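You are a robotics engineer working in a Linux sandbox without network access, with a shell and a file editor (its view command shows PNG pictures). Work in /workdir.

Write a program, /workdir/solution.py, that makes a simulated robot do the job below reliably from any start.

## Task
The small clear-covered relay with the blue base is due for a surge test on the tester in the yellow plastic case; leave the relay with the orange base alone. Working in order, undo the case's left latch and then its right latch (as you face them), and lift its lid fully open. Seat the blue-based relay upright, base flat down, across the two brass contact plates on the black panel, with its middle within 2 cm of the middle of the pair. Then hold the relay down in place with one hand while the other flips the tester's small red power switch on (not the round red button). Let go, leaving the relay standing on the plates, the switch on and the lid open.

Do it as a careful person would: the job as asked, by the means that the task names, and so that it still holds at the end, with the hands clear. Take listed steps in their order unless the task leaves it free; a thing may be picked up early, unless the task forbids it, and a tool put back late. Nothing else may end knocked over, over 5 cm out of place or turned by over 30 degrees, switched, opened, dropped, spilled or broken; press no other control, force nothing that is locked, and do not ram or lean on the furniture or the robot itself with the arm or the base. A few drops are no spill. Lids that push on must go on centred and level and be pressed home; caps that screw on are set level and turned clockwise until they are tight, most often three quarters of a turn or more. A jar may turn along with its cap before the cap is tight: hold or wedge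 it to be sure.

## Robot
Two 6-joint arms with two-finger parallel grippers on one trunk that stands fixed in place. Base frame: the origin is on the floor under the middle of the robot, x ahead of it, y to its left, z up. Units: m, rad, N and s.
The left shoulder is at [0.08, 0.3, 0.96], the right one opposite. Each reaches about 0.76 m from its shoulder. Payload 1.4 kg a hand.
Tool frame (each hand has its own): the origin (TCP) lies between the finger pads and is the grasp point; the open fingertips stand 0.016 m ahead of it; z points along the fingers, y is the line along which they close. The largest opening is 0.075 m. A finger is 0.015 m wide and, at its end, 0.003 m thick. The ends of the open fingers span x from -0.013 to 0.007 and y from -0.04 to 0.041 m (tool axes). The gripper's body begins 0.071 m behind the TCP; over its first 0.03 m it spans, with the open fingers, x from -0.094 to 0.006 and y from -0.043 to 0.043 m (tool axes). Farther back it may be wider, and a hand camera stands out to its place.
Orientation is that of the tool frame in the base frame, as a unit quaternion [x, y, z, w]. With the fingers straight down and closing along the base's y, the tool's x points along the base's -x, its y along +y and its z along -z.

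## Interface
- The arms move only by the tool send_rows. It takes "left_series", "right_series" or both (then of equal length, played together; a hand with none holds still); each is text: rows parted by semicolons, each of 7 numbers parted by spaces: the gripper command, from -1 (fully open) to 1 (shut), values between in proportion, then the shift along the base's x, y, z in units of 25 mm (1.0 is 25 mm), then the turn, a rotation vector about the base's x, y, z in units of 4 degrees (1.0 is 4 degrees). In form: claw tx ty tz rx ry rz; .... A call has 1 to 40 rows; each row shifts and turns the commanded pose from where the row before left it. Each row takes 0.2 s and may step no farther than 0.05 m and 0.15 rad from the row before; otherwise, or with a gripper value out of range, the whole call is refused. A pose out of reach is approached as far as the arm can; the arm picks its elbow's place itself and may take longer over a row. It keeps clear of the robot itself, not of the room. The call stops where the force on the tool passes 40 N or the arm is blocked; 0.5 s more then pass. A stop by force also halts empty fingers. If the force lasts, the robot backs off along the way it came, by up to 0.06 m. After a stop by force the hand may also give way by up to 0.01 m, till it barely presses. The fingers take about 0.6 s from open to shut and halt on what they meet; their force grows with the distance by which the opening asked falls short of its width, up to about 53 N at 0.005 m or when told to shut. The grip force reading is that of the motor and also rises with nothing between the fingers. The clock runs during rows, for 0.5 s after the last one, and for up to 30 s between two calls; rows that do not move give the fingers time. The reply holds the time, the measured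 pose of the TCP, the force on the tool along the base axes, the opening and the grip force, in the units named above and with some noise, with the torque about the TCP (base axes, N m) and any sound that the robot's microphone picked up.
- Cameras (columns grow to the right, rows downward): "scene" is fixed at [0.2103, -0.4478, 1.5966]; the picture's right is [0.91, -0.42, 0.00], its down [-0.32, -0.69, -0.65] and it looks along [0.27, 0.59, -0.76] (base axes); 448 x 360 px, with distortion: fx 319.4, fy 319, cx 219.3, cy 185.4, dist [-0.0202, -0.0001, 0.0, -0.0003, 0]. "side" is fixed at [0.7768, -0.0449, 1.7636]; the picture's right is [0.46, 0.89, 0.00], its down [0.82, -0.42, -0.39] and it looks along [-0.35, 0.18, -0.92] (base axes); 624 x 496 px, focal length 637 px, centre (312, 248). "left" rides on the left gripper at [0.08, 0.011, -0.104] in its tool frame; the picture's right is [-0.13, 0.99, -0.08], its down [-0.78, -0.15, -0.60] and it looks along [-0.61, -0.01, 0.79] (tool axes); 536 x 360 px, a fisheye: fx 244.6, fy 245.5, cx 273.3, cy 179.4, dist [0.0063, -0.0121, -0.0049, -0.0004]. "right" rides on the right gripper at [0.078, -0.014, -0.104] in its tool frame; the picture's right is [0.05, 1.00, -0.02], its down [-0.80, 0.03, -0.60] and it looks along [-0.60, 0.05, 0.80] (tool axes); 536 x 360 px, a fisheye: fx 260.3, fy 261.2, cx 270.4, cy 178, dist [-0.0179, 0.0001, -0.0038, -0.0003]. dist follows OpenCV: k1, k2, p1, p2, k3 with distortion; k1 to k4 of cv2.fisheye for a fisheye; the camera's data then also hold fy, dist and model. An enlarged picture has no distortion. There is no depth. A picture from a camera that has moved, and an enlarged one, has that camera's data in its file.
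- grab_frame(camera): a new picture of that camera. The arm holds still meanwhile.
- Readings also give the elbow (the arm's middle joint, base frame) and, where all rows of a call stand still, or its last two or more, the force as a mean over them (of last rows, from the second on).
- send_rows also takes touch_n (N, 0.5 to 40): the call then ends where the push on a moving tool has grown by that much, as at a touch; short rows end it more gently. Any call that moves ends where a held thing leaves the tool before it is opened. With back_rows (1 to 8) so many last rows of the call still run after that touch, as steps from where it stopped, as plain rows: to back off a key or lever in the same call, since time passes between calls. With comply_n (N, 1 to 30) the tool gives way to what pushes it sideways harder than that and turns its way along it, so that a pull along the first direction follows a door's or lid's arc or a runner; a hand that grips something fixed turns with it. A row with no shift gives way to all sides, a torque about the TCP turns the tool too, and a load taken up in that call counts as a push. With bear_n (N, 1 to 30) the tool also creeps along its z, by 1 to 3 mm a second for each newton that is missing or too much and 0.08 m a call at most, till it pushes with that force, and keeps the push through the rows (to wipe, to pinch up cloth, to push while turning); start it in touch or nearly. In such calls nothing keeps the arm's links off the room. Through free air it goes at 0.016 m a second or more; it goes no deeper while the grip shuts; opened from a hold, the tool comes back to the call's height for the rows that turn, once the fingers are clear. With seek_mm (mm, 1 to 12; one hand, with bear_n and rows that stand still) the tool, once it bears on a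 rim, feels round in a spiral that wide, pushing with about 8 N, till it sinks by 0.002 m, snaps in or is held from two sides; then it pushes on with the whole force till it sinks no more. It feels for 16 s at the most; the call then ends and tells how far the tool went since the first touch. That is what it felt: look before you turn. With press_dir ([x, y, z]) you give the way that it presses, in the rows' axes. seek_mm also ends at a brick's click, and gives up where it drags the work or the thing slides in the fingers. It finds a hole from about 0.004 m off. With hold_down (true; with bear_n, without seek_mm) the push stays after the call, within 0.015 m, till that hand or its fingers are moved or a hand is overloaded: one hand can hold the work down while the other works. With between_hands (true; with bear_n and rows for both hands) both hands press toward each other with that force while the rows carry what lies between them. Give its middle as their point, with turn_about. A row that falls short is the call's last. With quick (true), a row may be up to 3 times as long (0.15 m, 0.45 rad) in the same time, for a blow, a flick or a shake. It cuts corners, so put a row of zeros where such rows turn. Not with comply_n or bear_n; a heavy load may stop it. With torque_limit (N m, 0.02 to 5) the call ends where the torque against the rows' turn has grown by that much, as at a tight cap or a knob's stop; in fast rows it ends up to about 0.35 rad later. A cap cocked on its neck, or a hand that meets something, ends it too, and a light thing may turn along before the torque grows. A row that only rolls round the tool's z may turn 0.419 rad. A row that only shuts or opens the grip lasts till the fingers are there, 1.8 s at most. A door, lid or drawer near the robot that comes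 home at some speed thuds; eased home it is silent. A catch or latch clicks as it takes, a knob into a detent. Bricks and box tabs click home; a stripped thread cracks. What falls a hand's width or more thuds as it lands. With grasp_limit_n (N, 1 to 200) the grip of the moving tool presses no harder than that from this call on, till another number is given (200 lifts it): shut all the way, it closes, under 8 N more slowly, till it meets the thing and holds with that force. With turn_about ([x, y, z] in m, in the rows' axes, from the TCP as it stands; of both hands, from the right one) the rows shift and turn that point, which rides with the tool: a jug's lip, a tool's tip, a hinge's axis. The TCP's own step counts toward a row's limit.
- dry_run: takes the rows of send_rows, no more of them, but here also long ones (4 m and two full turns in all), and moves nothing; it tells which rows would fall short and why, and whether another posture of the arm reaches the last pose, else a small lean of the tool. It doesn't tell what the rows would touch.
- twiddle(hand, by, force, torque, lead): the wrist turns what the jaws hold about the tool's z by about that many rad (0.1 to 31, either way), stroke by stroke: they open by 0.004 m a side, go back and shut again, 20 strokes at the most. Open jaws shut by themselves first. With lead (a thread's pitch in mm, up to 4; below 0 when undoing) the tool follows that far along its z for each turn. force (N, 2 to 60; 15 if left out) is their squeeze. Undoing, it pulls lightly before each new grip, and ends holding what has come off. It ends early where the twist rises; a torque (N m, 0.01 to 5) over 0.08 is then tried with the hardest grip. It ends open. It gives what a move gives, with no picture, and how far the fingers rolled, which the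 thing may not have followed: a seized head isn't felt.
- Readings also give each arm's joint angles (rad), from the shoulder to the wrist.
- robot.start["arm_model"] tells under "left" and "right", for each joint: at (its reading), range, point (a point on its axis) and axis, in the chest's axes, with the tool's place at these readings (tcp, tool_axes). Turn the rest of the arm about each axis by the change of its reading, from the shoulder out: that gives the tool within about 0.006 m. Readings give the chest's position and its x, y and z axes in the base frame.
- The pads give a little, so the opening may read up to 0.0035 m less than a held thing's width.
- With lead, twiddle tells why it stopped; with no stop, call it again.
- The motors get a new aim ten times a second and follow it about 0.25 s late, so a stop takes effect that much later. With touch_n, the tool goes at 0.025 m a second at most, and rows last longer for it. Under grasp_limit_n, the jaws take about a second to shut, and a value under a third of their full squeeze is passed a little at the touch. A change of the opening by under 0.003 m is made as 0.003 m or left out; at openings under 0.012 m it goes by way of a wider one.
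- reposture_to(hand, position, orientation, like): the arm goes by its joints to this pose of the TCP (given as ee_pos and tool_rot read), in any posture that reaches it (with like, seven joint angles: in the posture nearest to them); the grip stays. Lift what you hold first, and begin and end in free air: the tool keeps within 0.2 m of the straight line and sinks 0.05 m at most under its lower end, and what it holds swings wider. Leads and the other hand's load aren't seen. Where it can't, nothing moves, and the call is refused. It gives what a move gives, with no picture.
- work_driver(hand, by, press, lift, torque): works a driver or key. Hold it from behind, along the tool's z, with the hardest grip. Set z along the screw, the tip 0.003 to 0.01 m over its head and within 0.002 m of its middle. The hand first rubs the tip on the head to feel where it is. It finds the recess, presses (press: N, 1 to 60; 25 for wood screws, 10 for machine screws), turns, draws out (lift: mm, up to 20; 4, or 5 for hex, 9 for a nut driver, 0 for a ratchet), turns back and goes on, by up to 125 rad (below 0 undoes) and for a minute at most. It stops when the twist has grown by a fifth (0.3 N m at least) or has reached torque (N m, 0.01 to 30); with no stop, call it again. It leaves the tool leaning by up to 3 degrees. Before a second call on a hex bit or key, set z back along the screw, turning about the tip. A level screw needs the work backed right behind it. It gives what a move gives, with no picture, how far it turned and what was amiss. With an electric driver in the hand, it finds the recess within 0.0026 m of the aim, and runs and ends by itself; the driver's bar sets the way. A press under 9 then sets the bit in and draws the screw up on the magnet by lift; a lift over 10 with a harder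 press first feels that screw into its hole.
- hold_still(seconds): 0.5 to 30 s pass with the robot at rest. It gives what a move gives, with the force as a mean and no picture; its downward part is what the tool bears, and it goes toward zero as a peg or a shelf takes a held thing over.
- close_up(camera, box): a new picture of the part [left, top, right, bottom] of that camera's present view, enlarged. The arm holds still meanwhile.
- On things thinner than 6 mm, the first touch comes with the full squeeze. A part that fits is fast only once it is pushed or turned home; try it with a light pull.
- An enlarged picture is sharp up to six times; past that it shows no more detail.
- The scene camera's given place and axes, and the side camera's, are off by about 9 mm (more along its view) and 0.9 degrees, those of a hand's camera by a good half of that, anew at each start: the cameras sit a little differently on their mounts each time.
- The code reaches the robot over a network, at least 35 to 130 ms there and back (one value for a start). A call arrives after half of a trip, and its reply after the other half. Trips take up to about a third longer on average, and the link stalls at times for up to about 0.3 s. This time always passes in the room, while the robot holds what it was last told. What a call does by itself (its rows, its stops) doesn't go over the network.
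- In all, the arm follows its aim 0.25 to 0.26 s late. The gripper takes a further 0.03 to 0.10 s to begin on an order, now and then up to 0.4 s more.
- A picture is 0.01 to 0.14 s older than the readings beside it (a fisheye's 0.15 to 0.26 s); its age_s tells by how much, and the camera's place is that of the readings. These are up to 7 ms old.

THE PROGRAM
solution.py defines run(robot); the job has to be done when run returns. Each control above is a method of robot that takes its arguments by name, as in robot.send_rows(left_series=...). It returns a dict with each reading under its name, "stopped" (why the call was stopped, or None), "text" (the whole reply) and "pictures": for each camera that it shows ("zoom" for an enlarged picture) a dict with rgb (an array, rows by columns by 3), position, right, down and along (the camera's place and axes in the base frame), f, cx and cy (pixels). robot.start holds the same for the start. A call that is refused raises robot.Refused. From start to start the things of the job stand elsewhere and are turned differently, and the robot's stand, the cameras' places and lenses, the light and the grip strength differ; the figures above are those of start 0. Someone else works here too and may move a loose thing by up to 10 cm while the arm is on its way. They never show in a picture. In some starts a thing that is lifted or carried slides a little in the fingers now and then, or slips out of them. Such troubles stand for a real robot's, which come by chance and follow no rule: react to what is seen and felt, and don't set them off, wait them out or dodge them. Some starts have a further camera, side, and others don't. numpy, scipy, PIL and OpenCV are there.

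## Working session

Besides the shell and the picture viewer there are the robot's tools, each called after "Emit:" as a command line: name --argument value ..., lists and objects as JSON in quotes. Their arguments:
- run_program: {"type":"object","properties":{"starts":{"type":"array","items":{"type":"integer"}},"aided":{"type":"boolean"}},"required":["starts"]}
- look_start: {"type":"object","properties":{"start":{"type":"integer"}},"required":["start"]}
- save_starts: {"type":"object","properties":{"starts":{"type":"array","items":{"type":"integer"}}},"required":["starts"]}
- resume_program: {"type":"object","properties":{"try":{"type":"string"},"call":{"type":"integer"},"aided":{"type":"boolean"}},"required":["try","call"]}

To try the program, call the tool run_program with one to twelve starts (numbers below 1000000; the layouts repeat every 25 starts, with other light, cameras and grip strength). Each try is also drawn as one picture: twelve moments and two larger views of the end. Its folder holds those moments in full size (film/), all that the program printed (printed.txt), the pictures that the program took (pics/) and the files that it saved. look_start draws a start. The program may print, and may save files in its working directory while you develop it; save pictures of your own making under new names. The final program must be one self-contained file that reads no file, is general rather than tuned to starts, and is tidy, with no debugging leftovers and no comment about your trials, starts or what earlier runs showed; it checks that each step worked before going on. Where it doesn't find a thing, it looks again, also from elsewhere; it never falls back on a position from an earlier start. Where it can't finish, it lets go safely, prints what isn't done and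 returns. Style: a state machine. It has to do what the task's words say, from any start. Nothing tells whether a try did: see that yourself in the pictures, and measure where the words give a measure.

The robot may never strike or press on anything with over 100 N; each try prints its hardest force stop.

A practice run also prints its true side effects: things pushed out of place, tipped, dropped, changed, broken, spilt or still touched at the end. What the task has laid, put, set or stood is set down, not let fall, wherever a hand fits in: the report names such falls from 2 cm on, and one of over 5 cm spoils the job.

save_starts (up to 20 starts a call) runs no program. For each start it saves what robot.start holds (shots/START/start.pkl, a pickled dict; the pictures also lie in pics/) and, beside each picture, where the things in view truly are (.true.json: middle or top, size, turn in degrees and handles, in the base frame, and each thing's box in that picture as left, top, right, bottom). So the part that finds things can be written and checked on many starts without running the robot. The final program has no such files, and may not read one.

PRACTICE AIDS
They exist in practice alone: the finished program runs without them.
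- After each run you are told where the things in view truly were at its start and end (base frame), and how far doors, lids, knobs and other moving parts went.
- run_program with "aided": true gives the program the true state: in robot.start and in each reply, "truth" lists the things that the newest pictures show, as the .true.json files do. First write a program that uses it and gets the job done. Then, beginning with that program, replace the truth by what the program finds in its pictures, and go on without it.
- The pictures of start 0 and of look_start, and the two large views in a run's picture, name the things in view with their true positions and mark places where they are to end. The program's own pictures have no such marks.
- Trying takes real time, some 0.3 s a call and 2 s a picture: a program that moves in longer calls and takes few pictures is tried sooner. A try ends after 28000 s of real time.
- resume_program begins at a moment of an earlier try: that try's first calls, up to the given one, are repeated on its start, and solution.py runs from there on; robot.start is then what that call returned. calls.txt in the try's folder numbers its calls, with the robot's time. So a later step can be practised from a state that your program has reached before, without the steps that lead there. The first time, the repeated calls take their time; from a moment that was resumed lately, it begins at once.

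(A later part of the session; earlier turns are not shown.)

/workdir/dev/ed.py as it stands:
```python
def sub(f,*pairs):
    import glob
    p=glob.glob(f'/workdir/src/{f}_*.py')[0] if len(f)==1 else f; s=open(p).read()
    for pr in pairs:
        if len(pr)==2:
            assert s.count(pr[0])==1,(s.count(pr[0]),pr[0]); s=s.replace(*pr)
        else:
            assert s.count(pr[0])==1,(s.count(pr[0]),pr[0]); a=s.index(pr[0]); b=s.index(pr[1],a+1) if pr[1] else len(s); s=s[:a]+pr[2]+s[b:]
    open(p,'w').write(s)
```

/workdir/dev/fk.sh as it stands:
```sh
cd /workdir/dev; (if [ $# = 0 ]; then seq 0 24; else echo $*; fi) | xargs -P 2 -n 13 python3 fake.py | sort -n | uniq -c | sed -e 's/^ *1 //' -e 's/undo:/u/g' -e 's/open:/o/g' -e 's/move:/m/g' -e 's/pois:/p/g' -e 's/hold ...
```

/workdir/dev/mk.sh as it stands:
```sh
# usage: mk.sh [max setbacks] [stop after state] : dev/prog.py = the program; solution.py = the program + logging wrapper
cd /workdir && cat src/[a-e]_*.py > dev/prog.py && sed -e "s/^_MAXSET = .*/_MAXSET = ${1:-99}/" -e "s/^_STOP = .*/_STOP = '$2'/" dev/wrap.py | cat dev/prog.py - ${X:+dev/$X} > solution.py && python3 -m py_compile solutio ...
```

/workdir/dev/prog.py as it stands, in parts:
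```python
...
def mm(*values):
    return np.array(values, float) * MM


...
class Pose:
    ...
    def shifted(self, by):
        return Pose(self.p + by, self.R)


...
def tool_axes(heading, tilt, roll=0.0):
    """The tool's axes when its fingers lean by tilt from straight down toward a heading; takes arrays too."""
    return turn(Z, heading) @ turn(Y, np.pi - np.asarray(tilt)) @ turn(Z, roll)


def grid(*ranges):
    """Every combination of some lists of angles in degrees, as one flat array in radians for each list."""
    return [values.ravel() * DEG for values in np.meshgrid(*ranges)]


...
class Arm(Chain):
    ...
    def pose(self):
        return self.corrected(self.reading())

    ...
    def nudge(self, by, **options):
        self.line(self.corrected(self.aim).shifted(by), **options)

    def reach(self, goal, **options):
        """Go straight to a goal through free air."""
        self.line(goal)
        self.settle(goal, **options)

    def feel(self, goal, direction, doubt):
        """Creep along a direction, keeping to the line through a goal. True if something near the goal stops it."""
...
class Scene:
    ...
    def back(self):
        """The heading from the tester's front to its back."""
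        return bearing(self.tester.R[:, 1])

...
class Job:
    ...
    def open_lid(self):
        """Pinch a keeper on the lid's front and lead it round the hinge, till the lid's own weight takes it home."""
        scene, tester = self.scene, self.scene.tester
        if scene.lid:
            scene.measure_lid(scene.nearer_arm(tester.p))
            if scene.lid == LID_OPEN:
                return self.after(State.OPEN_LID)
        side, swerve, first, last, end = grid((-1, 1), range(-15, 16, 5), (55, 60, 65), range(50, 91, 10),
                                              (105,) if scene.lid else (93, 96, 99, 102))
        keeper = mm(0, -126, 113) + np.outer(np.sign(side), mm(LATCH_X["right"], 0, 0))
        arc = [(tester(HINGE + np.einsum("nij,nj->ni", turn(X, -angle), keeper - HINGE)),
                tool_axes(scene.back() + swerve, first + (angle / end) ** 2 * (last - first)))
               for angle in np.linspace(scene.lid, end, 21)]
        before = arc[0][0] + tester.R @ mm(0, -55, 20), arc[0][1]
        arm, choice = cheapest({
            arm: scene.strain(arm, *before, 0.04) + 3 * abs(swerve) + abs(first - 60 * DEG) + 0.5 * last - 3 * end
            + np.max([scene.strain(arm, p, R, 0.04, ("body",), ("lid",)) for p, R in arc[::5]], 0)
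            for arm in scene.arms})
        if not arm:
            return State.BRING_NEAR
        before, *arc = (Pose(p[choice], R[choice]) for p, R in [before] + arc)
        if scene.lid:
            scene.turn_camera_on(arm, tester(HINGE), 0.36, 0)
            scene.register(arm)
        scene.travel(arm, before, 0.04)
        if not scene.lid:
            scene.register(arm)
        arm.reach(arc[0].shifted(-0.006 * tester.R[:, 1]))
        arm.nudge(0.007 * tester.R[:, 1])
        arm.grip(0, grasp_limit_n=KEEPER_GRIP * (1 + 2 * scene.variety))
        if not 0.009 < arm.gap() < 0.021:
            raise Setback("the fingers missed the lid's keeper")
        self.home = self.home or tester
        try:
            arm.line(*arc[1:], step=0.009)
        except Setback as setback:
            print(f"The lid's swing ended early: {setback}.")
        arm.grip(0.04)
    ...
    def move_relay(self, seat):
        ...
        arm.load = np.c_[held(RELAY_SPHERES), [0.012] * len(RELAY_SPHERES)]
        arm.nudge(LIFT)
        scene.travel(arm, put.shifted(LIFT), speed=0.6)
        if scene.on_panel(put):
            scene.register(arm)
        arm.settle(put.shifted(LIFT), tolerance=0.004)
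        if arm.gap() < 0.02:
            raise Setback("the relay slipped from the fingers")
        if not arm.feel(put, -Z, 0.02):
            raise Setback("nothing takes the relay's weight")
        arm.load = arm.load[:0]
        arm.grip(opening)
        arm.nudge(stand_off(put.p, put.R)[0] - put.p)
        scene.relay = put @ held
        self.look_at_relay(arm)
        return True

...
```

```bash
cd /workdir/runs; ls -d * | cut -c1-3 | uniq -c | tr '\n' ' '; echo; for f in */log.txt; do awk -v f=${f%/log.txt} '/settle|open_lid\/reach/{pre=$0} /open_lid\/nudge/{p=pre} /open_lid\/grip/&&!/gap (3|4)/{g=$0; sub(/.*tip/,"",g); sub(/F \[.*\]/,"",g); sub(/.*tip/,"",p); sub(/h.*/,"",p); printf "\n%s %s pre%s grip%s", f, $2, p, g} /<module>\/open_lid/&&!/gap (39|40)/{s=$0; sub(/.*tip/,"",s); sub(/F \[.*\]/,"",s); sub(/\(.*/,"",s); sub(/ h-?[0-9]+ t[0-9]+ y-?[0-9]+/,"",s); printf " |%s", s}' $f; done | sed -e 's/  */ /g' | cut -c1-200; grep -n "keeper\|KEEPER" /workdir/src/[ab]*.py
```

```text
      2 003       1 004       1 005       1 006       1 007       1 008       1 009       1 010       1 011       1 012       1 013       1 014       1 015       1 016       2 017       4 018       1 019       1 020       2 021       4 022       8 023       2 024       8 025       1 026       1 027       6 028       8 029       1 030       6 031       8 032      10 033       6 034       1 035       8 036      12 037       2 038       1 039       6 040       8 041 

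020_start22 l pre [ -99.9 -120.2 103.9] grip [-101.6 -113.7 102.8] h1 t55 y-91 gap 14.8 | [-100.2 200.3 323.8] gap 14.8 
021_start20 r pre [ -99.8 -118.4 104.9] grip [ -99.9 -113. 103.8] h-0 t55 y-90 gap 15.0 | [-100.9 186.3 329.5] gap 15.0 
021_start22 l pre [ -97.8 -119.1 104.6] grip [-101.3 -113.6 102.2] h1 t55 y-91 gap 14.8 | [-101. 186.4 325.6] gap 14.8 
022_start10 l pre [ -97.4 -119.3 105.9] grip [-100.1 -115.9 102.7] h-9 t60 y-101 gap 16.7 | [-90.4 143. 334.8] gap 15.5 
022_start6 l pre [ -98.5 -118.2 105.4] grip [ -99.2 -112.2 103.2] h0 t60 y-90 gap 14.8 | [-81.4 178.1 339.2] gap 14.8 
023_start1 l pre [ -94.8 -120.6 104.6] grip [-100.5 -117.7 100.4] h-14 t54 y-107 gap 18.1 | [-88.6 172.4 327.4] gap 15.9 | [-88.1 182.9 325.3] gap 15.8 
023_start10 l pre [ -96.9 -118.9 105.4] grip [-102.3 -115.4 102.4] h-9 t60 y-101 gap 16.8 | [-91.9 144.1 336.5] gap 15.5 
023_start11 r pre [ 99.2 -118.4 104.9] grip [ 97.1 -116.3 99.1] h0 t54 y-90 gap 14.7 | [ 90.9 185.2 329.2] gap 15.0 
023_start12 l pre [ -98.5 -117.4 106.7] grip [-101. -110.8 105. ] h0 t60 y-91 gap 14.8 | [-101.8 176. 336.6] gap 14.8 | [-100.7 186. 334.7] gap 14.8 
023_start2 l pre [ -99.3 -118.5 106.5] grip [-100.9 -111. 106.2] h0 t60 y-91 gap 14.8 | [-103.5 188.5 339.6] gap 14.8 
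023_start5 l pre [ -97.5 -118.7 105.4] grip [-101.1 -115.7 101. ] h-5 t60 y-97 gap 16.0 | [-91.2 144.8 331.1] gap 14.9 
023_start7 r pre [ -99.1 -118.5 103.9] grip [ -98.3 -115.3 100.3] h0 t54 y-90 gap 14.8 | [-98.9 149.3 332.5] gap 14.8 
024_start11 r pre [ 100. -119.4 104.9] grip [ 97.9 -117.3 98.3] h0 t54 y-90 gap 15.0 | [ 98.1 -114.6 129.7] gap 15.0 | [ 97.1 -107.2 159.6] gap 15.0 | [ 96.5 -93.7 193. ] gap 15.0 | [ 96.2 -64.4 237.9
024_start7 r pre [ -98.6 -119.8 103.1] grip [ -98.5 -114.7 101.1] h-0 t55 y-90 gap 14.8 | [ -99.5 -114. 124. ] gap 14.8 | [ -98.6 -108.3 153.4] gap 15.2 | [-98.4 -98.8 180.9] gap 15.2 | [-98.4 -73. 22
025_start1 l pre [ -95.6 -119.6 103.9] grip [ -99.6 -116.9 99.4] h-15 t60 y-108 gap 18.6 | [-93.8 -90.5 197.4] gap 0.0 stopped in row 16 
025_start1 l pre [ -94.3 -119.7 105.7] grip [ -99.4 -117.2 99.6] h-15 t59 y-108 gap 18.5 | [-92.3 -35.8 262.4] gap 0.0 stopped in row 28 
025_start1 l pre [ -96.3 -118. 107.4] grip [-100.4 -115.7 102.1] h-9 t64 y-104 gap 17.3 | [-93.4 -53. 255.9] gap 0.0 stopped in row 25 
025_start1 l pre [ -98.6 -117.8 106.1] grip [-100.8 -114.1 102.2] h0 t59 y-92 gap 14.9 | [-109.1 -16.1 215.3] gap 16.1 | [-96.2 135.3 258. ] gap 15.9 
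025_start11 r pre [ -99.5 -119.8 104.7] grip [ -99.5 -117.3 98.4] h-0 t54 y-90 gap 15.0 | [-101. 21.5 311.5] gap 15.0 | [-100.9 150.1 330. ] gap 15.0 
025_start18 l pre [ -96.9 -117.9 104.5] grip [-100.6 -109.9 103.7] h-4 t60 y-96 gap 15.8 | [-102.5 22.7 315.8] gap 15.4 | [-104.3 152.3 346.1] gap 15.4 
025_start18 l pre [-94.6 159.4 335.4] grip [-94.3 166.5 337.3] h-15 t85 y-102 gap 0.0 
025_start19 l pre [ -96.8 -117.3 105. ] grip [-101.7 -112.5 102.6] h-4 t60 y-97 gap 16.0 | [-103.5 21.6 310.7] gap 15.4 | [-103.1 151.8 336.8] gap 15.4 
025_start21 r pre [ 98.8 -118. 104.9] grip [ 101.3 -112.7 102.5] h-1 t54 y-90 gap 15.4 | [103. 20. 306.9] gap 15.0 | [106. 149.2 333.6] gap 15.0 
025_start4 r pre [ -99.6 -117.7 103.9] grip [ -97.9 -113.4 101. ] h0 t55 y-90 gap 15.0 | [-97.3 45.6 319.7] gap 15.0 | [-97.8 189.2 326.5] gap 15.0 
025_start6 l pre [ -99.1 -117.5 106.4] grip [-100.2 -111.8 102.3] h-0 t60 y-90 gap 15.1 | [-97. 43.4 323.3] gap 15.1 | [-96.3 186.1 332.5] gap 15.1 
025_start7 r pre [ 99.8 -120.4 103. ] grip [ 100. -116.2 101. ] h-0 t54 y-91 gap 14.8 | [ 98.3 23. 310.1] gap 14.8 | [ 98.9 152.5 332.1] gap 14.8 
028_start1 l pre [ -97.6 -118.8 105.3] grip [-100.3 -116.1 101.7] h-9 t59 y-102 gap 17.5 | [-100.5 23.6 309. ] gap 16.9 | [-98.3 151.4 329. ] gap 16.2 
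028_start11 r pre [ 99.5 -120.2 103. ] grip [ 97.9 -115.8 99.8] h0 t54 y-91 gap 15.0 | [ 97. 20.4 310.5] gap 15.0 | [ 95.5 151.5 331.1] gap 15.0 
028_start18 l pre [ -98.6 -118.6 105.7] grip [-102.7 -112.1 102.9] h-4 t60 y-97 gap 15.8 | [-104.8 22.3 314.5] gap 15.4 | [-105.9 152.4 344.6] gap 15.1 
028_start19 l pre [ -97.6 -118.1 103.8] grip [-102. -113. 99.8] h-5 t59 y-96 gap 16.2 | [-103.3 26.9 310.7] gap 15.1 | [-94.2 104.7 340. ] gap 0.0 stopped in row 13 
028_start20 r pre [ -99.3 -117.6 104.6] grip [ -97.8 -113.9 102. ] h-0 t59 y-89 gap 15.0 | [-98.9 19.8 308.3] gap 15.0 | [-100.1 150.4 335.2] gap 15.0 
028_start4 r pre [ 98.9 -117.4 104.6] grip [ 99.5 -115.5 100.3] h-0 t55 y-90 gap 15.1 | [ 97.8 28.1 313.8] gap 15.1 | [ 96.6 162.2 335.1] gap 15.0 
029_start107 r pre [ 98.9 -118.1 105. ] grip [ 97.8 -115.1 99.6] h0 t54 y-90 gap 15.1 | [ 94.9 25.2 311.3] gap 14.9 | [ 96.1 149.1 329.8] gap 14.9 
029_start113 l pre [ -98.7 -119.2 105. ] grip [-101.4 -114. 102.3] h-4 t59 y-98 gap 16.3 | [-105.1 22.7 309.7] gap 15.7 | [-103.4 151.7 331.1] gap 15.7 
029_start114 r pre [ 99.4 -118.5 104.3] grip [ 99.2 -112.5 102.1] h0 t55 y-89 gap 15.2 | [ 98.4 25.6 307.7] gap 15.2 | [ 96.4 161.9 331.7] gap 15.0 
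029_start115 l pre [ -98.9 -119.2 104.6] grip [-102. -115. 100.1] h1 t59 y-92 gap 15.1 | [-105.1 20.4 312.6] gap 15.1 | [-105.5 150.3 338.6] gap 15.1 
029_start116 l pre [ -99. -117.9 106. ] grip [-101.9 -112.2 102.8] h1 t60 y-92 gap 15.0 | [-102.8 22.1 310.3] gap 15.0 | [-100.7 152.2 334.5] gap 15.0 
029_start117 r pre [ -98.5 -118.2 104.4] grip [ -98.2 -116.3 98.5] h-0 t54 y-90 gap 15.0 | [-96.1 13.9 305.7] gap 15.0 | [-94.8 120.6 341.1] gap 0.0 stopped in row 16 
029_start123 l pre [ -97.7 -118.8 104.1] grip [-100.3 -113.5 100.3] h-0 t60 y-91 gap 14.9 | [-100. 45.6 315.2] gap 14.9 | [-97.8 186.4 324.8] gap 14.9 
029_start124 l pre [-100.1 -118.3 104.9] grip [-101.7 -113.3 102.4] h0 t59 y-91 gap 15.0 | [-102.4 38.5 316.6] gap 15.0 | [-101.5 176.2 328.7] gap 15.0 
032_start100 l pre [ -98.3 -119.5 105.8] grip [-102.8 -117.8 99.5] h1 t59 y-92 gap 15.0 | [-102. 20.5 308. ] gap 15.0 | [-97.1 108.8 343.3] gap 0.0 stopped in row 14 
032_start102 l pre [ -97.5 -118.3 106.3] grip [ -99.5 -111.9 104.4] h-5 t60 y-96 gap 16.2 | [-103.5 33.3 319.2] gap 15.8 | [-105.9 167.4 338.1] gap 15.5 
032_start104 r pre [ 98.3 -118.8 102.7] grip [ 98.9 -115.7 98.8] h0 t54 y-90 gap 15.0 | [ 97.6 37.8 317.3] gap 15.0 | [ 98.6 164.8 330.2] gap 15.0 
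032_start109 l pre [ -96. -118.7 104.2] grip [ -99. -113. 100.9] h-15 t60 y-107 gap 18.4 | [-113.3 -19.7 276.5] gap 0.0 stopped in row 30 
032_start109 l pre [ -94. -118.9 106.6] grip [ -99.4 -113.9 101.2] h-15 t60 y-106 gap 18.4 | [-101.5 27.6 312.9] gap 0.0 stopped in row 38 
032_start109 l pre [-95.8 37.2 325.7] grip [-107.8 47.9 323.4] h-2 t76 y-92 gap 15.0 | [-111. 201.3 334.3] gap 14.6 
032_start112 l pre [ -98.5 -119.2 103.2] grip [ -99.8 -113.2 102.3] h0 t55 y-91 gap 15.0 | [-99.1 41.4 317.9] gap 15.0 | [-100.5 186.4 332.1] gap 15.0 
032_start115 l pre [ -99. -118. 104.4] grip [-102.8 -113. 102.5] h1 t59 y-92 gap 15.1 | [-108.1 20.3 314.2] gap 15.1 | [-111.4 152.1 341.6] gap 15.1 
032_start119 l pre [ -98.7 -119.2 104.4] grip [-101.4 -113.8 102.5] h-4 t60 y-97 gap 16.0 | [-101.7 21. 312.2] gap 15.6 | [-101.6 151.1 337.1] gap 15.6 
032_start122 l pre [ -99.1 -117.9 105.4] grip [-101. -113.5 101.7] h1 t59 y-92 gap 15.0 | [-99.5 46.1 318.2] gap 15.0 | [-98.2 189.2 325.2] gap 15.0 
033_start131 l pre [ -98.5 -117.3 104.3] grip [-100.2 -112. 100.3] h0 t60 y-91 gap 15.1 | [-98.3 43.1 322. ] gap 15.0 | [-99.1 186.5 330.1] gap 15.1 
033_start132 r pre [ 99.3 -120.2 102.4] grip [ 99.2 -115.8 99.2] h-0 t54 y-90 gap 15.0 | [ 98. 20.7 309. ] gap 15.0 | [ 98.6 151.3 330. ] gap 15.0 
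033_start135 l pre [ -97.4 -119.1 106.4] grip [-100.4 -114.9 102.2] h-9 t59 y-102 gap 17.2 | [-100.3 21.7 308.7] gap 16.8 | [-99.1 151.4 332.2] gap 16.0 
033_start136 r pre [ 99. -118.4 103.8] grip [ 97.8 -114.6 100. ] h-0 t55 y-90 gap 15.1 | [ 98. 28.6 312.7] gap 15.1 | [ 98.4 164.2 330.3] gap 15.1 
033_start137 l pre [ -98.4 -118.6 104.7] grip [-101.5 -110.9 101.7] h0 t60 y-91 gap 15.2 | [-100.6 38.8 318. ] gap 15.2 | [-101.1 189.5 336.4] gap 15.2 
033_start138 l pre [ -95.7 -118. 104.4] grip [-100.5 -114.7 99.6] h-10 t59 y-103 gap 17.5 | [-102.2 23. 309.1] gap 15.9 | [-100. 152.4 327.2] gap 15.4 
033_start139 r pre [ 98.6 -118.6 104.9] grip [ 101.2 -114.3 100.9] h-1 t54 y-89 gap 15.3 | [ 99.3 28.7 310.3] gap 15.3 | [ 96.3 163.4 330.3] gap 15.0 
033_start141 l pre [ -98.2 -117.1 105.9] grip [-101.5 -114.9 99.4] h0 t59 y-91 gap 15.0 | [-103.7 22.2 311.3] gap 15.0 | [-102.9 150.6 334.6] gap 15.0 
033_start145 r pre [ -98.2 -119.5 104.6] grip [ -98.2 -113.7 102.8] h0 t59 y-89 gap 15.2 | [-98.8 20.3 311.8] gap 15.0 | [-99. 149.1 339.5] gap 15.0 
033_start146 r pre [ -99.4 -118.3 102.3] grip [-100.1 -116.8 102. ] h1 t55 y-90 gap 15.2 | [-102.9 27.3 307.4] gap 15.2 | [-104.4 152.3 329.2] gap 15.2 
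034_start114 r pre [ 98.8 -119.8 102.6] grip [ 100.9 -113. 102.1] h-0 t55 y-90 gap 15.2 | [ 99.4 24.8 308.1] gap 15.2 | [ 97.5 161.9 333.2] gap 15.2 
034_start132 r pre [ 99.1 -119.5 104.4] grip [ 98.7 -116. 100.6] h0 t54 y-90 gap 15.0 | [ 97.8 20.4 309.3] gap 15.0 | [ 98.5 150.3 331.2] gap 15.0 
034_start138 l pre [ -98. -118.1 102.8] grip [-100.2 -114.3 101.9] h-10 t59 y-103 gap 17.5 | [-100.8 22.3 308.9] gap 16.9 | [-99.1 152.5 332. ] gap 16.3 
034_start146 r pre [ -99.4 -117.6 104.3] grip [-100.1 -117.4 98.8] h1 t54 y-90 gap 15.2 | [-103.1 26.1 306.5] gap 15.2 | [-105.9 151. 328.3] gap 15.2 
034_start157 r pre [ 100.7 -119.6 103.7] grip [ 100. -115.1 101.7] h-0 t54 y-90 gap 15.0 | [ 98.6 17.5 307.5] gap 15.0 | [ 99.2 149.4 331.5] gap 15.0 
034_start171 r pre [ 98.9 -117.5 105. ] grip [ 99.5 -113.7 101.9] h-0 t54 y-90 gap 15.1 | [101.6 20.4 304.4] gap 15.0 | [104.5 151.1 329.7] gap 15.0 
036_start153 r pre [ 98.4 -119.2 104.8] grip [ 99.3 -115. 101.4] h-0 t54 y-90 gap 15.1 | [ 99. 21. 311.1] gap 15.1 | [ 99.5 150.3 333.9] gap 15.1 
036_start154 r pre [ 98.7 -118.2 103.9] grip [ 99.4 -117.3 95.9] h-0 t53 y-90 gap 15.0 | [ 97.7 27. 311.1] gap 15.0 | [ 97. 116.3 338.9] gap 0.0 stopped in row 13 
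036_start156 l pre [ -99.5 -118.6 105.4] grip [-100.2 -113.2 99.7] h-0 t59 y-90 gap 15.1 | [-99.5 38. 316.9] gap 15.1 | [-100.7 144.1 332.8] gap 0.3 stopped in row 15 
036_start159 l pre [ -98.1 -118.9 104.4] grip [ -98.6 -112.1 104.7] h-10 t60 y-101 gap 17.3 | [-106.2 57.6 329.1] gap 15.6 | [-108.4 189.4 336.3] gap 15.4 
036_start161 r pre [ 98.6 -117.9 103.6] grip [ 98. -116.2 101.3] h-0 t55 y-90 gap 15.1 | [ 94.3 30.7 313.6] gap 15.1 | [ 94.8 163.9 331.3] gap 15.1 
036_start170 r pre [ -98.7 -120.1 103. ] grip [ -98.8 -115.1 100.7] h-0 t54 y-89 gap 15.1 | [-98.3 19.2 308.3] gap 14.9 | [-98.6 148.9 334.2] gap 14.9 
036_start171 r pre [ 97.7 -120. 103.2] grip [ 99.5 -113.9 102. ] h-0 t54 y-90 gap 15.1 | [101.2 20.2 307.2] gap 15.0 | [104. 151. 333.5] gap 15.0 
036_start182 r pre [ 99.3 -118.4 105.2] grip [ 98.4 -115.7 99.9] h0 t54 y-90 gap 15.0 | [ 98.4 26.6 311.4] gap 15.0 | [ 99.2 150.2 331.4] gap 15.0 
038_start202 l pre [ -97.1 -117.3 105.5] grip [ -99.8 -112.7 101.8] h-5 t60 y-96 gap 16.1 | [-103.6 24. 312. ] gap 15.6 | [-104.2 154.1 337.4] gap 15.4 
038_start206 l pre [ -97.8 -118.4 105.2] grip [ -99.9 -112.3 101.8] h0 t60 y-90 gap 14.9 | [-98.5 40.6 320. ] gap 14.9 | [-99.3 185.9 330.9] gap 15.1 
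040_start131 l pre [ -98. -118.1 106.2] grip [-100.8 -113.1 102.6] h0 t60 y-91 gap 15.0 | [-99.9 45. 321.3] gap 15.0 | [-100.6 187.6 327.5] gap 15.0 
040_start153 r pre [ 98.9 -119.3 104.7] grip [ 100.6 -114.8 101.9] h-0 t54 y-90 gap 15.1 | [ 99.2 21.9 312.4] gap 15.1 | [101.7 151.3 337.2] gap 15.1 
040_start171 r pre [ -98.9 -118.8 103.7] grip [ -97.7 -113.6 102.1] h-0 t55 y-90 gap 15.0 | [-98.1 20.8 312.7] gap 15.0 | [-97.9 150.8 337.5] gap 15.0 
040_start18 l pre [ -97.3 -118.3 106.6] grip [-101.9 -111.2 104.2] h-4 t60 y-97 gap 15.8 | [-103.7 22.3 311.1] gap 15.4 | [-103.7 151.2 337.8] gap 15.4 
040_start206 l pre [ -98.5 -118.1 103.7] grip [-100.3 -112. 101.1] h-0 t60 y-90 gap 14.9 | [-98.1 42.1 317.4] gap 14.9 | [-95.7 185.9 327.4] gap 14.9 
040_start23 l pre [ -99.1 -118.2 104.7] grip [ -99.4 -112.3 104.7] h-0 t60 y-91 gap 15.0 | [-100.3 54.5 321.6] gap 15.0 | [-98.8 189.6 329.1] gap 15.0 
041_start0 l pre [ -96.5 -118.7 104.3] grip [-100.4 -116.3 95.8] h-10 t58 y-102 gap 16.9 | [-107.7 -25.6 272.1] gap 0.0 stopped in row 32 
041_start0 l pre [ -96.1 -119. 105.5] grip [-100.4 -115.6 97.9] h-9 t59 y-101 gap 16.9 | [-107.1 -8.2 284.6] gap 0.0 stopped in row 35 
041_start0 l pre [ -97.7 -118.7 105.3] grip [-100.6 -114.2 100.1] h-4 t59 y-96 gap 15.8 | [-99.2 19. 307. ] gap 15.1 | [-88.8 148.4 339.5] gap 15.5 
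041_start149 l pre [ -98.1 -118.5 105.9] grip [-102.3 -113.8 101. ] h0 t60 y-92 gap 15.1 | [-101.5 37. 314.3] gap 15.1 | [-102. 175.8 327.4] gap 15.0 
041_start161 r pre [ 99.3 -118.1 105. ] grip [ 97.6 -115.3 101.2] h-0 t54 y-90 gap 15.1 | [ 95.8 29.8 312.8] gap 15.1 | [ 95.1 165. 331.1] gap 15.1 
041_start171 r pre [ -98.4 -117.8 103.8] grip [ -98. -114.1 100. ] h-0 t54 y-90 gap 15.0 | [-96.7 21.8 313.4] gap 15.0 | [-97. 152. 337.3] gap 15.0 
041_start18 l pre [ -96.6 -117.5 105.1] grip [-101.9 -111.1 101.2] h-5 t60 y-97 gap 16.1 | [-103.6 24. 313.4] gap 15.4 | [-103.7 150.4 338. ] gap 15.4 
041_start19 l pre [ -98.3 -118.4 105.3] grip [-101.7 -113.4 101.8] h-4 t59 y-97 gap 16.0 | [-102.4 21.8 309.7] gap 15.4 | [-102.3 153.6 332.1] gap 15.4 
041_start202 l pre [ -97.7 -118.5 105.7] grip [-101.6 -113.6 101. ] h-5 t60 y-97 gap 16.1 | [-101.2 30.4 311.1] gap 16.0 | [-102.5 164.7 329.3] gap 15.6 
041_start6 l pre [ -97.9 -119.1 104.8] grip [-100.5 -113.3 102.7] h0 t60 y-91 gap 14.8 | [-99.5 42.3 320.2] gap 15.1 | [-99.8 185.3 327.9] gap 15.1 
```

```bash
cd /workdir; grep -n "^BODY\|^LID\|^WELL\|^HINGE\|^PLATES\|^HANDLE" -A1 src/[ab]*.py | cut -c1-170; cd dev; python3 - <<'E'
from ed import sub
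sub('e',
("""        side, swerve, first, last, end = grid((-1, 1), range(-15, 16, 5), (55, 60, 65), range(50, 91, 10),
                                              (105,) if scene.lid else (93, 96, 99, 102))
""","""        side, swerve, first, last, end = grid((-1, 1), range(-15, 16, 5), (55, 60, 65), range(50, 91, 10),
                                              (105,) if scene.lid else (93, 96, 99, 102))
"""),
("""                tool_axes(scene.back() + swerve, first + (angle / end) ** 2 * (last - first)))
""","""                tool_axes(scene.back() + (angle / end) ** 3 * swerve, first + (angle / end) ** 2 * (last - first)))
"""),
("""        arm.reach(arc[0].shifted(-0.006 * tester.R[:, 1]))
        arm.nudge(0.007 * tester.R[:, 1])
""","""        arm.reach(arc[0].shifted(tester.R @ mm(0, -6, 2)))
        arm.nudge(0.007 * tester.R[:, 1])
        arm.nudge((arc[0].p - arm.pose().p) * Z)
"""),
("""        if not arm.feel(put, -Z, 0.02):
""","""        skid = 0.005 * put.R[:, 2] * (X + Y)
        if not arm.feel(put.shifted(-skid), -Z, 0.02):
"""))
E
sh mk.sh 8 OPEN_LID; awk 'length>120' prog.py;  OMP_NUM_THREADS=1 sh fk.sh | cut -c1-70
```

```text
src/a_geometry.py:85:HINGE = mm(0, 113, 100)
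src/a_geometry.py:86:LID_OPEN = 105 * DEG
src/a_geometry.py-87-LATCH_X = {"left": -99, "right": 99}
--
src/a_geometry.py:90:HANDLE = mm(0, -146.5, 61.5)
src/a_geometry.py:91:HANDLE_KNOTS = [block((x - 8, y - 8, 53.5), (x + 8, y + 8, 69.5), 8)
src/a_geometry.py-92-                for x, y in ((-50, -105), (-50, -139.5), (-43, -146.5), (43, -146.5), (50, -139.5), (50, -105))]
src/a_geometry.py:93:BODY = ([np.vstack([block((-150.5, -111, 0), (150.5, 111, 90), 15), block((-150.5, -111, 90), (150.5, 111, 99), 3)]),
src/a_geometry.py-94-         block((-154.7, -111, 93), (154.7, 111, 99), 2)]
--
src/a_geometry.py:98:LID = ([np.vstack([block((-150.5, -111, 104), (150.5, 110, 144), 10), block((-150, -111, 101), (150, 109, 107), 3)]),
src/a_geometry.py-99-        block((-154.7, -111, 101), (154.7, 109, 107), 2)]
--
src/a_geometry.py:103:WELL = [block((-132.3, -92.5, 82), (132.3, 92.5, 82)), block((-143, -105, 99), (143, 105, 99))]
src/a_geometry.py-104-PANEL_HEIGHT = 0.082
src/a_geometry.py:105:PLATES = mm(75, 0, 84)
src/a_geometry.py-106-PLATE_PAIR = PLATES + block((-42.4, -37.8, -2), (42.4, 37.8, 0))
0 uL-10/25 uR0/40 oL0/60(e0.87) [-10 -40] sL0/40 mR-0/50 mR-10/50 mL-1
1 uR0/25 uR0/40 oL0/65(e0.84) [0 -70] sR0/40 mR20/50 mR-17/50 pL-5/50 
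2 uR0/30 uR0/40 oL0/60 [-10 -70] sR0/40 mR27/50 mR-8/50 pL0/50 hR8/55 
3 uR0/25 uR0/25 oR0/55 mR-260/40 mR-10/40 [-30 -110] sR0/35 pL-20/50 h
4 uR0/25 uR0/25 oR0/55 mR-76/45 mR-8/45 [-30 -90] sR0/30 pL-20/50 hR8/
5 uL-10/25 uR0/40(e0.98) oL0/60(e0.97) [-30 -60] sR0/40 mR-23/55 mR-1/
6 uL-10/25 uL-20/40(e0.93) oL0/60 mL-53/45 mL-94/45 [-80 -190] sL0/40 
7 uR0/25 uR0/25 oR0/55 mR-33/40 mR23/40 [-40 -130] sR0/25 pL-20/50 hR3
8 uR0/45 uR0/30 oL0/60 mL-35/50 mL-65/50(e0.99) pL0/50 hR-4/60 Vl el40
9 uR0/25 uR0/25 [0 -30] sR0/40 oR0/55(e0.71) mR-18/45 mR-17/45 pL0/45 
10 uR0/25 mR9/35 mR-100/35 uR0/30 oL0/60 [-10 -40] sR0/40 mR-10/50 mR-
11 uR0/25 uR0/25 oR0/55 mR-9/35 mR10/35 [-40 -80] sR0/25 pL-25/50 hR-6
12 uR0/35 uR0/40 oL0/60 mL-47/50 mL-63/50(e0.92) pL0/50 hR-1/65(e0.76)
13 uR0/30 uR0/30 oL0/60 [-20 -40] sR0/40 mR-26/50 mR-7/50(e0.98) pL0/5
14 uR0/25 uR0/25 oR0/55 mR-81/50 mR-2/50 [-10 -100] sR0/40 pL-10/50 hR
15 uL-20/25 uR0/25 oL0/60(e0.94) mR-242/50 mR11/50(e0.99) pL0/50 hR15/
16 uL-10/25 uR0/25 oL0/60(e0.95) [10 -30] sR0/40 mR-18/50 mR15/50 pL0/
17 uR0/25 uR0/25 [0 -30] sR0/40 oR0/55 mR-20/45 mR-17/45 pL-15/45 hR-8
18 uR-0/40 uR-0/40(e0.77) oL0/60 [-70 -50] sR-0/40 mL-37/55 mL-87/55(e
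19 uR0/45(e0.94) uR0/45 oL0/60(e0.93) [-40 -80] sR0/40 mL-113/50 mL-50
20 uR0/25 uR0/25 oR0/55 mR85/30 mR21/30 [-10 -90] sR0/25 pL-15/50 hR3/
21 uR0/25 uR0/25 oR0/55 mR-65/40 mR-53/40 [-70 -160] sR-10/25 pL-20/50
22 uL-10/25 uR0/25 oL0/60 mL-30/45 mL-51/45 pL0/50 hR10/55 Vl el42 az-
23 uR0/35 uR0/45 oL0/60 mL-121/50 mL-66/50(e0.97) pL0/50 hR7/75(e0.47)
24 uR0/45 uR0/30(e0.90) oL0/60 [-20 -30] sR0/25 mL-33/50 mL-65/50 pL0/
```

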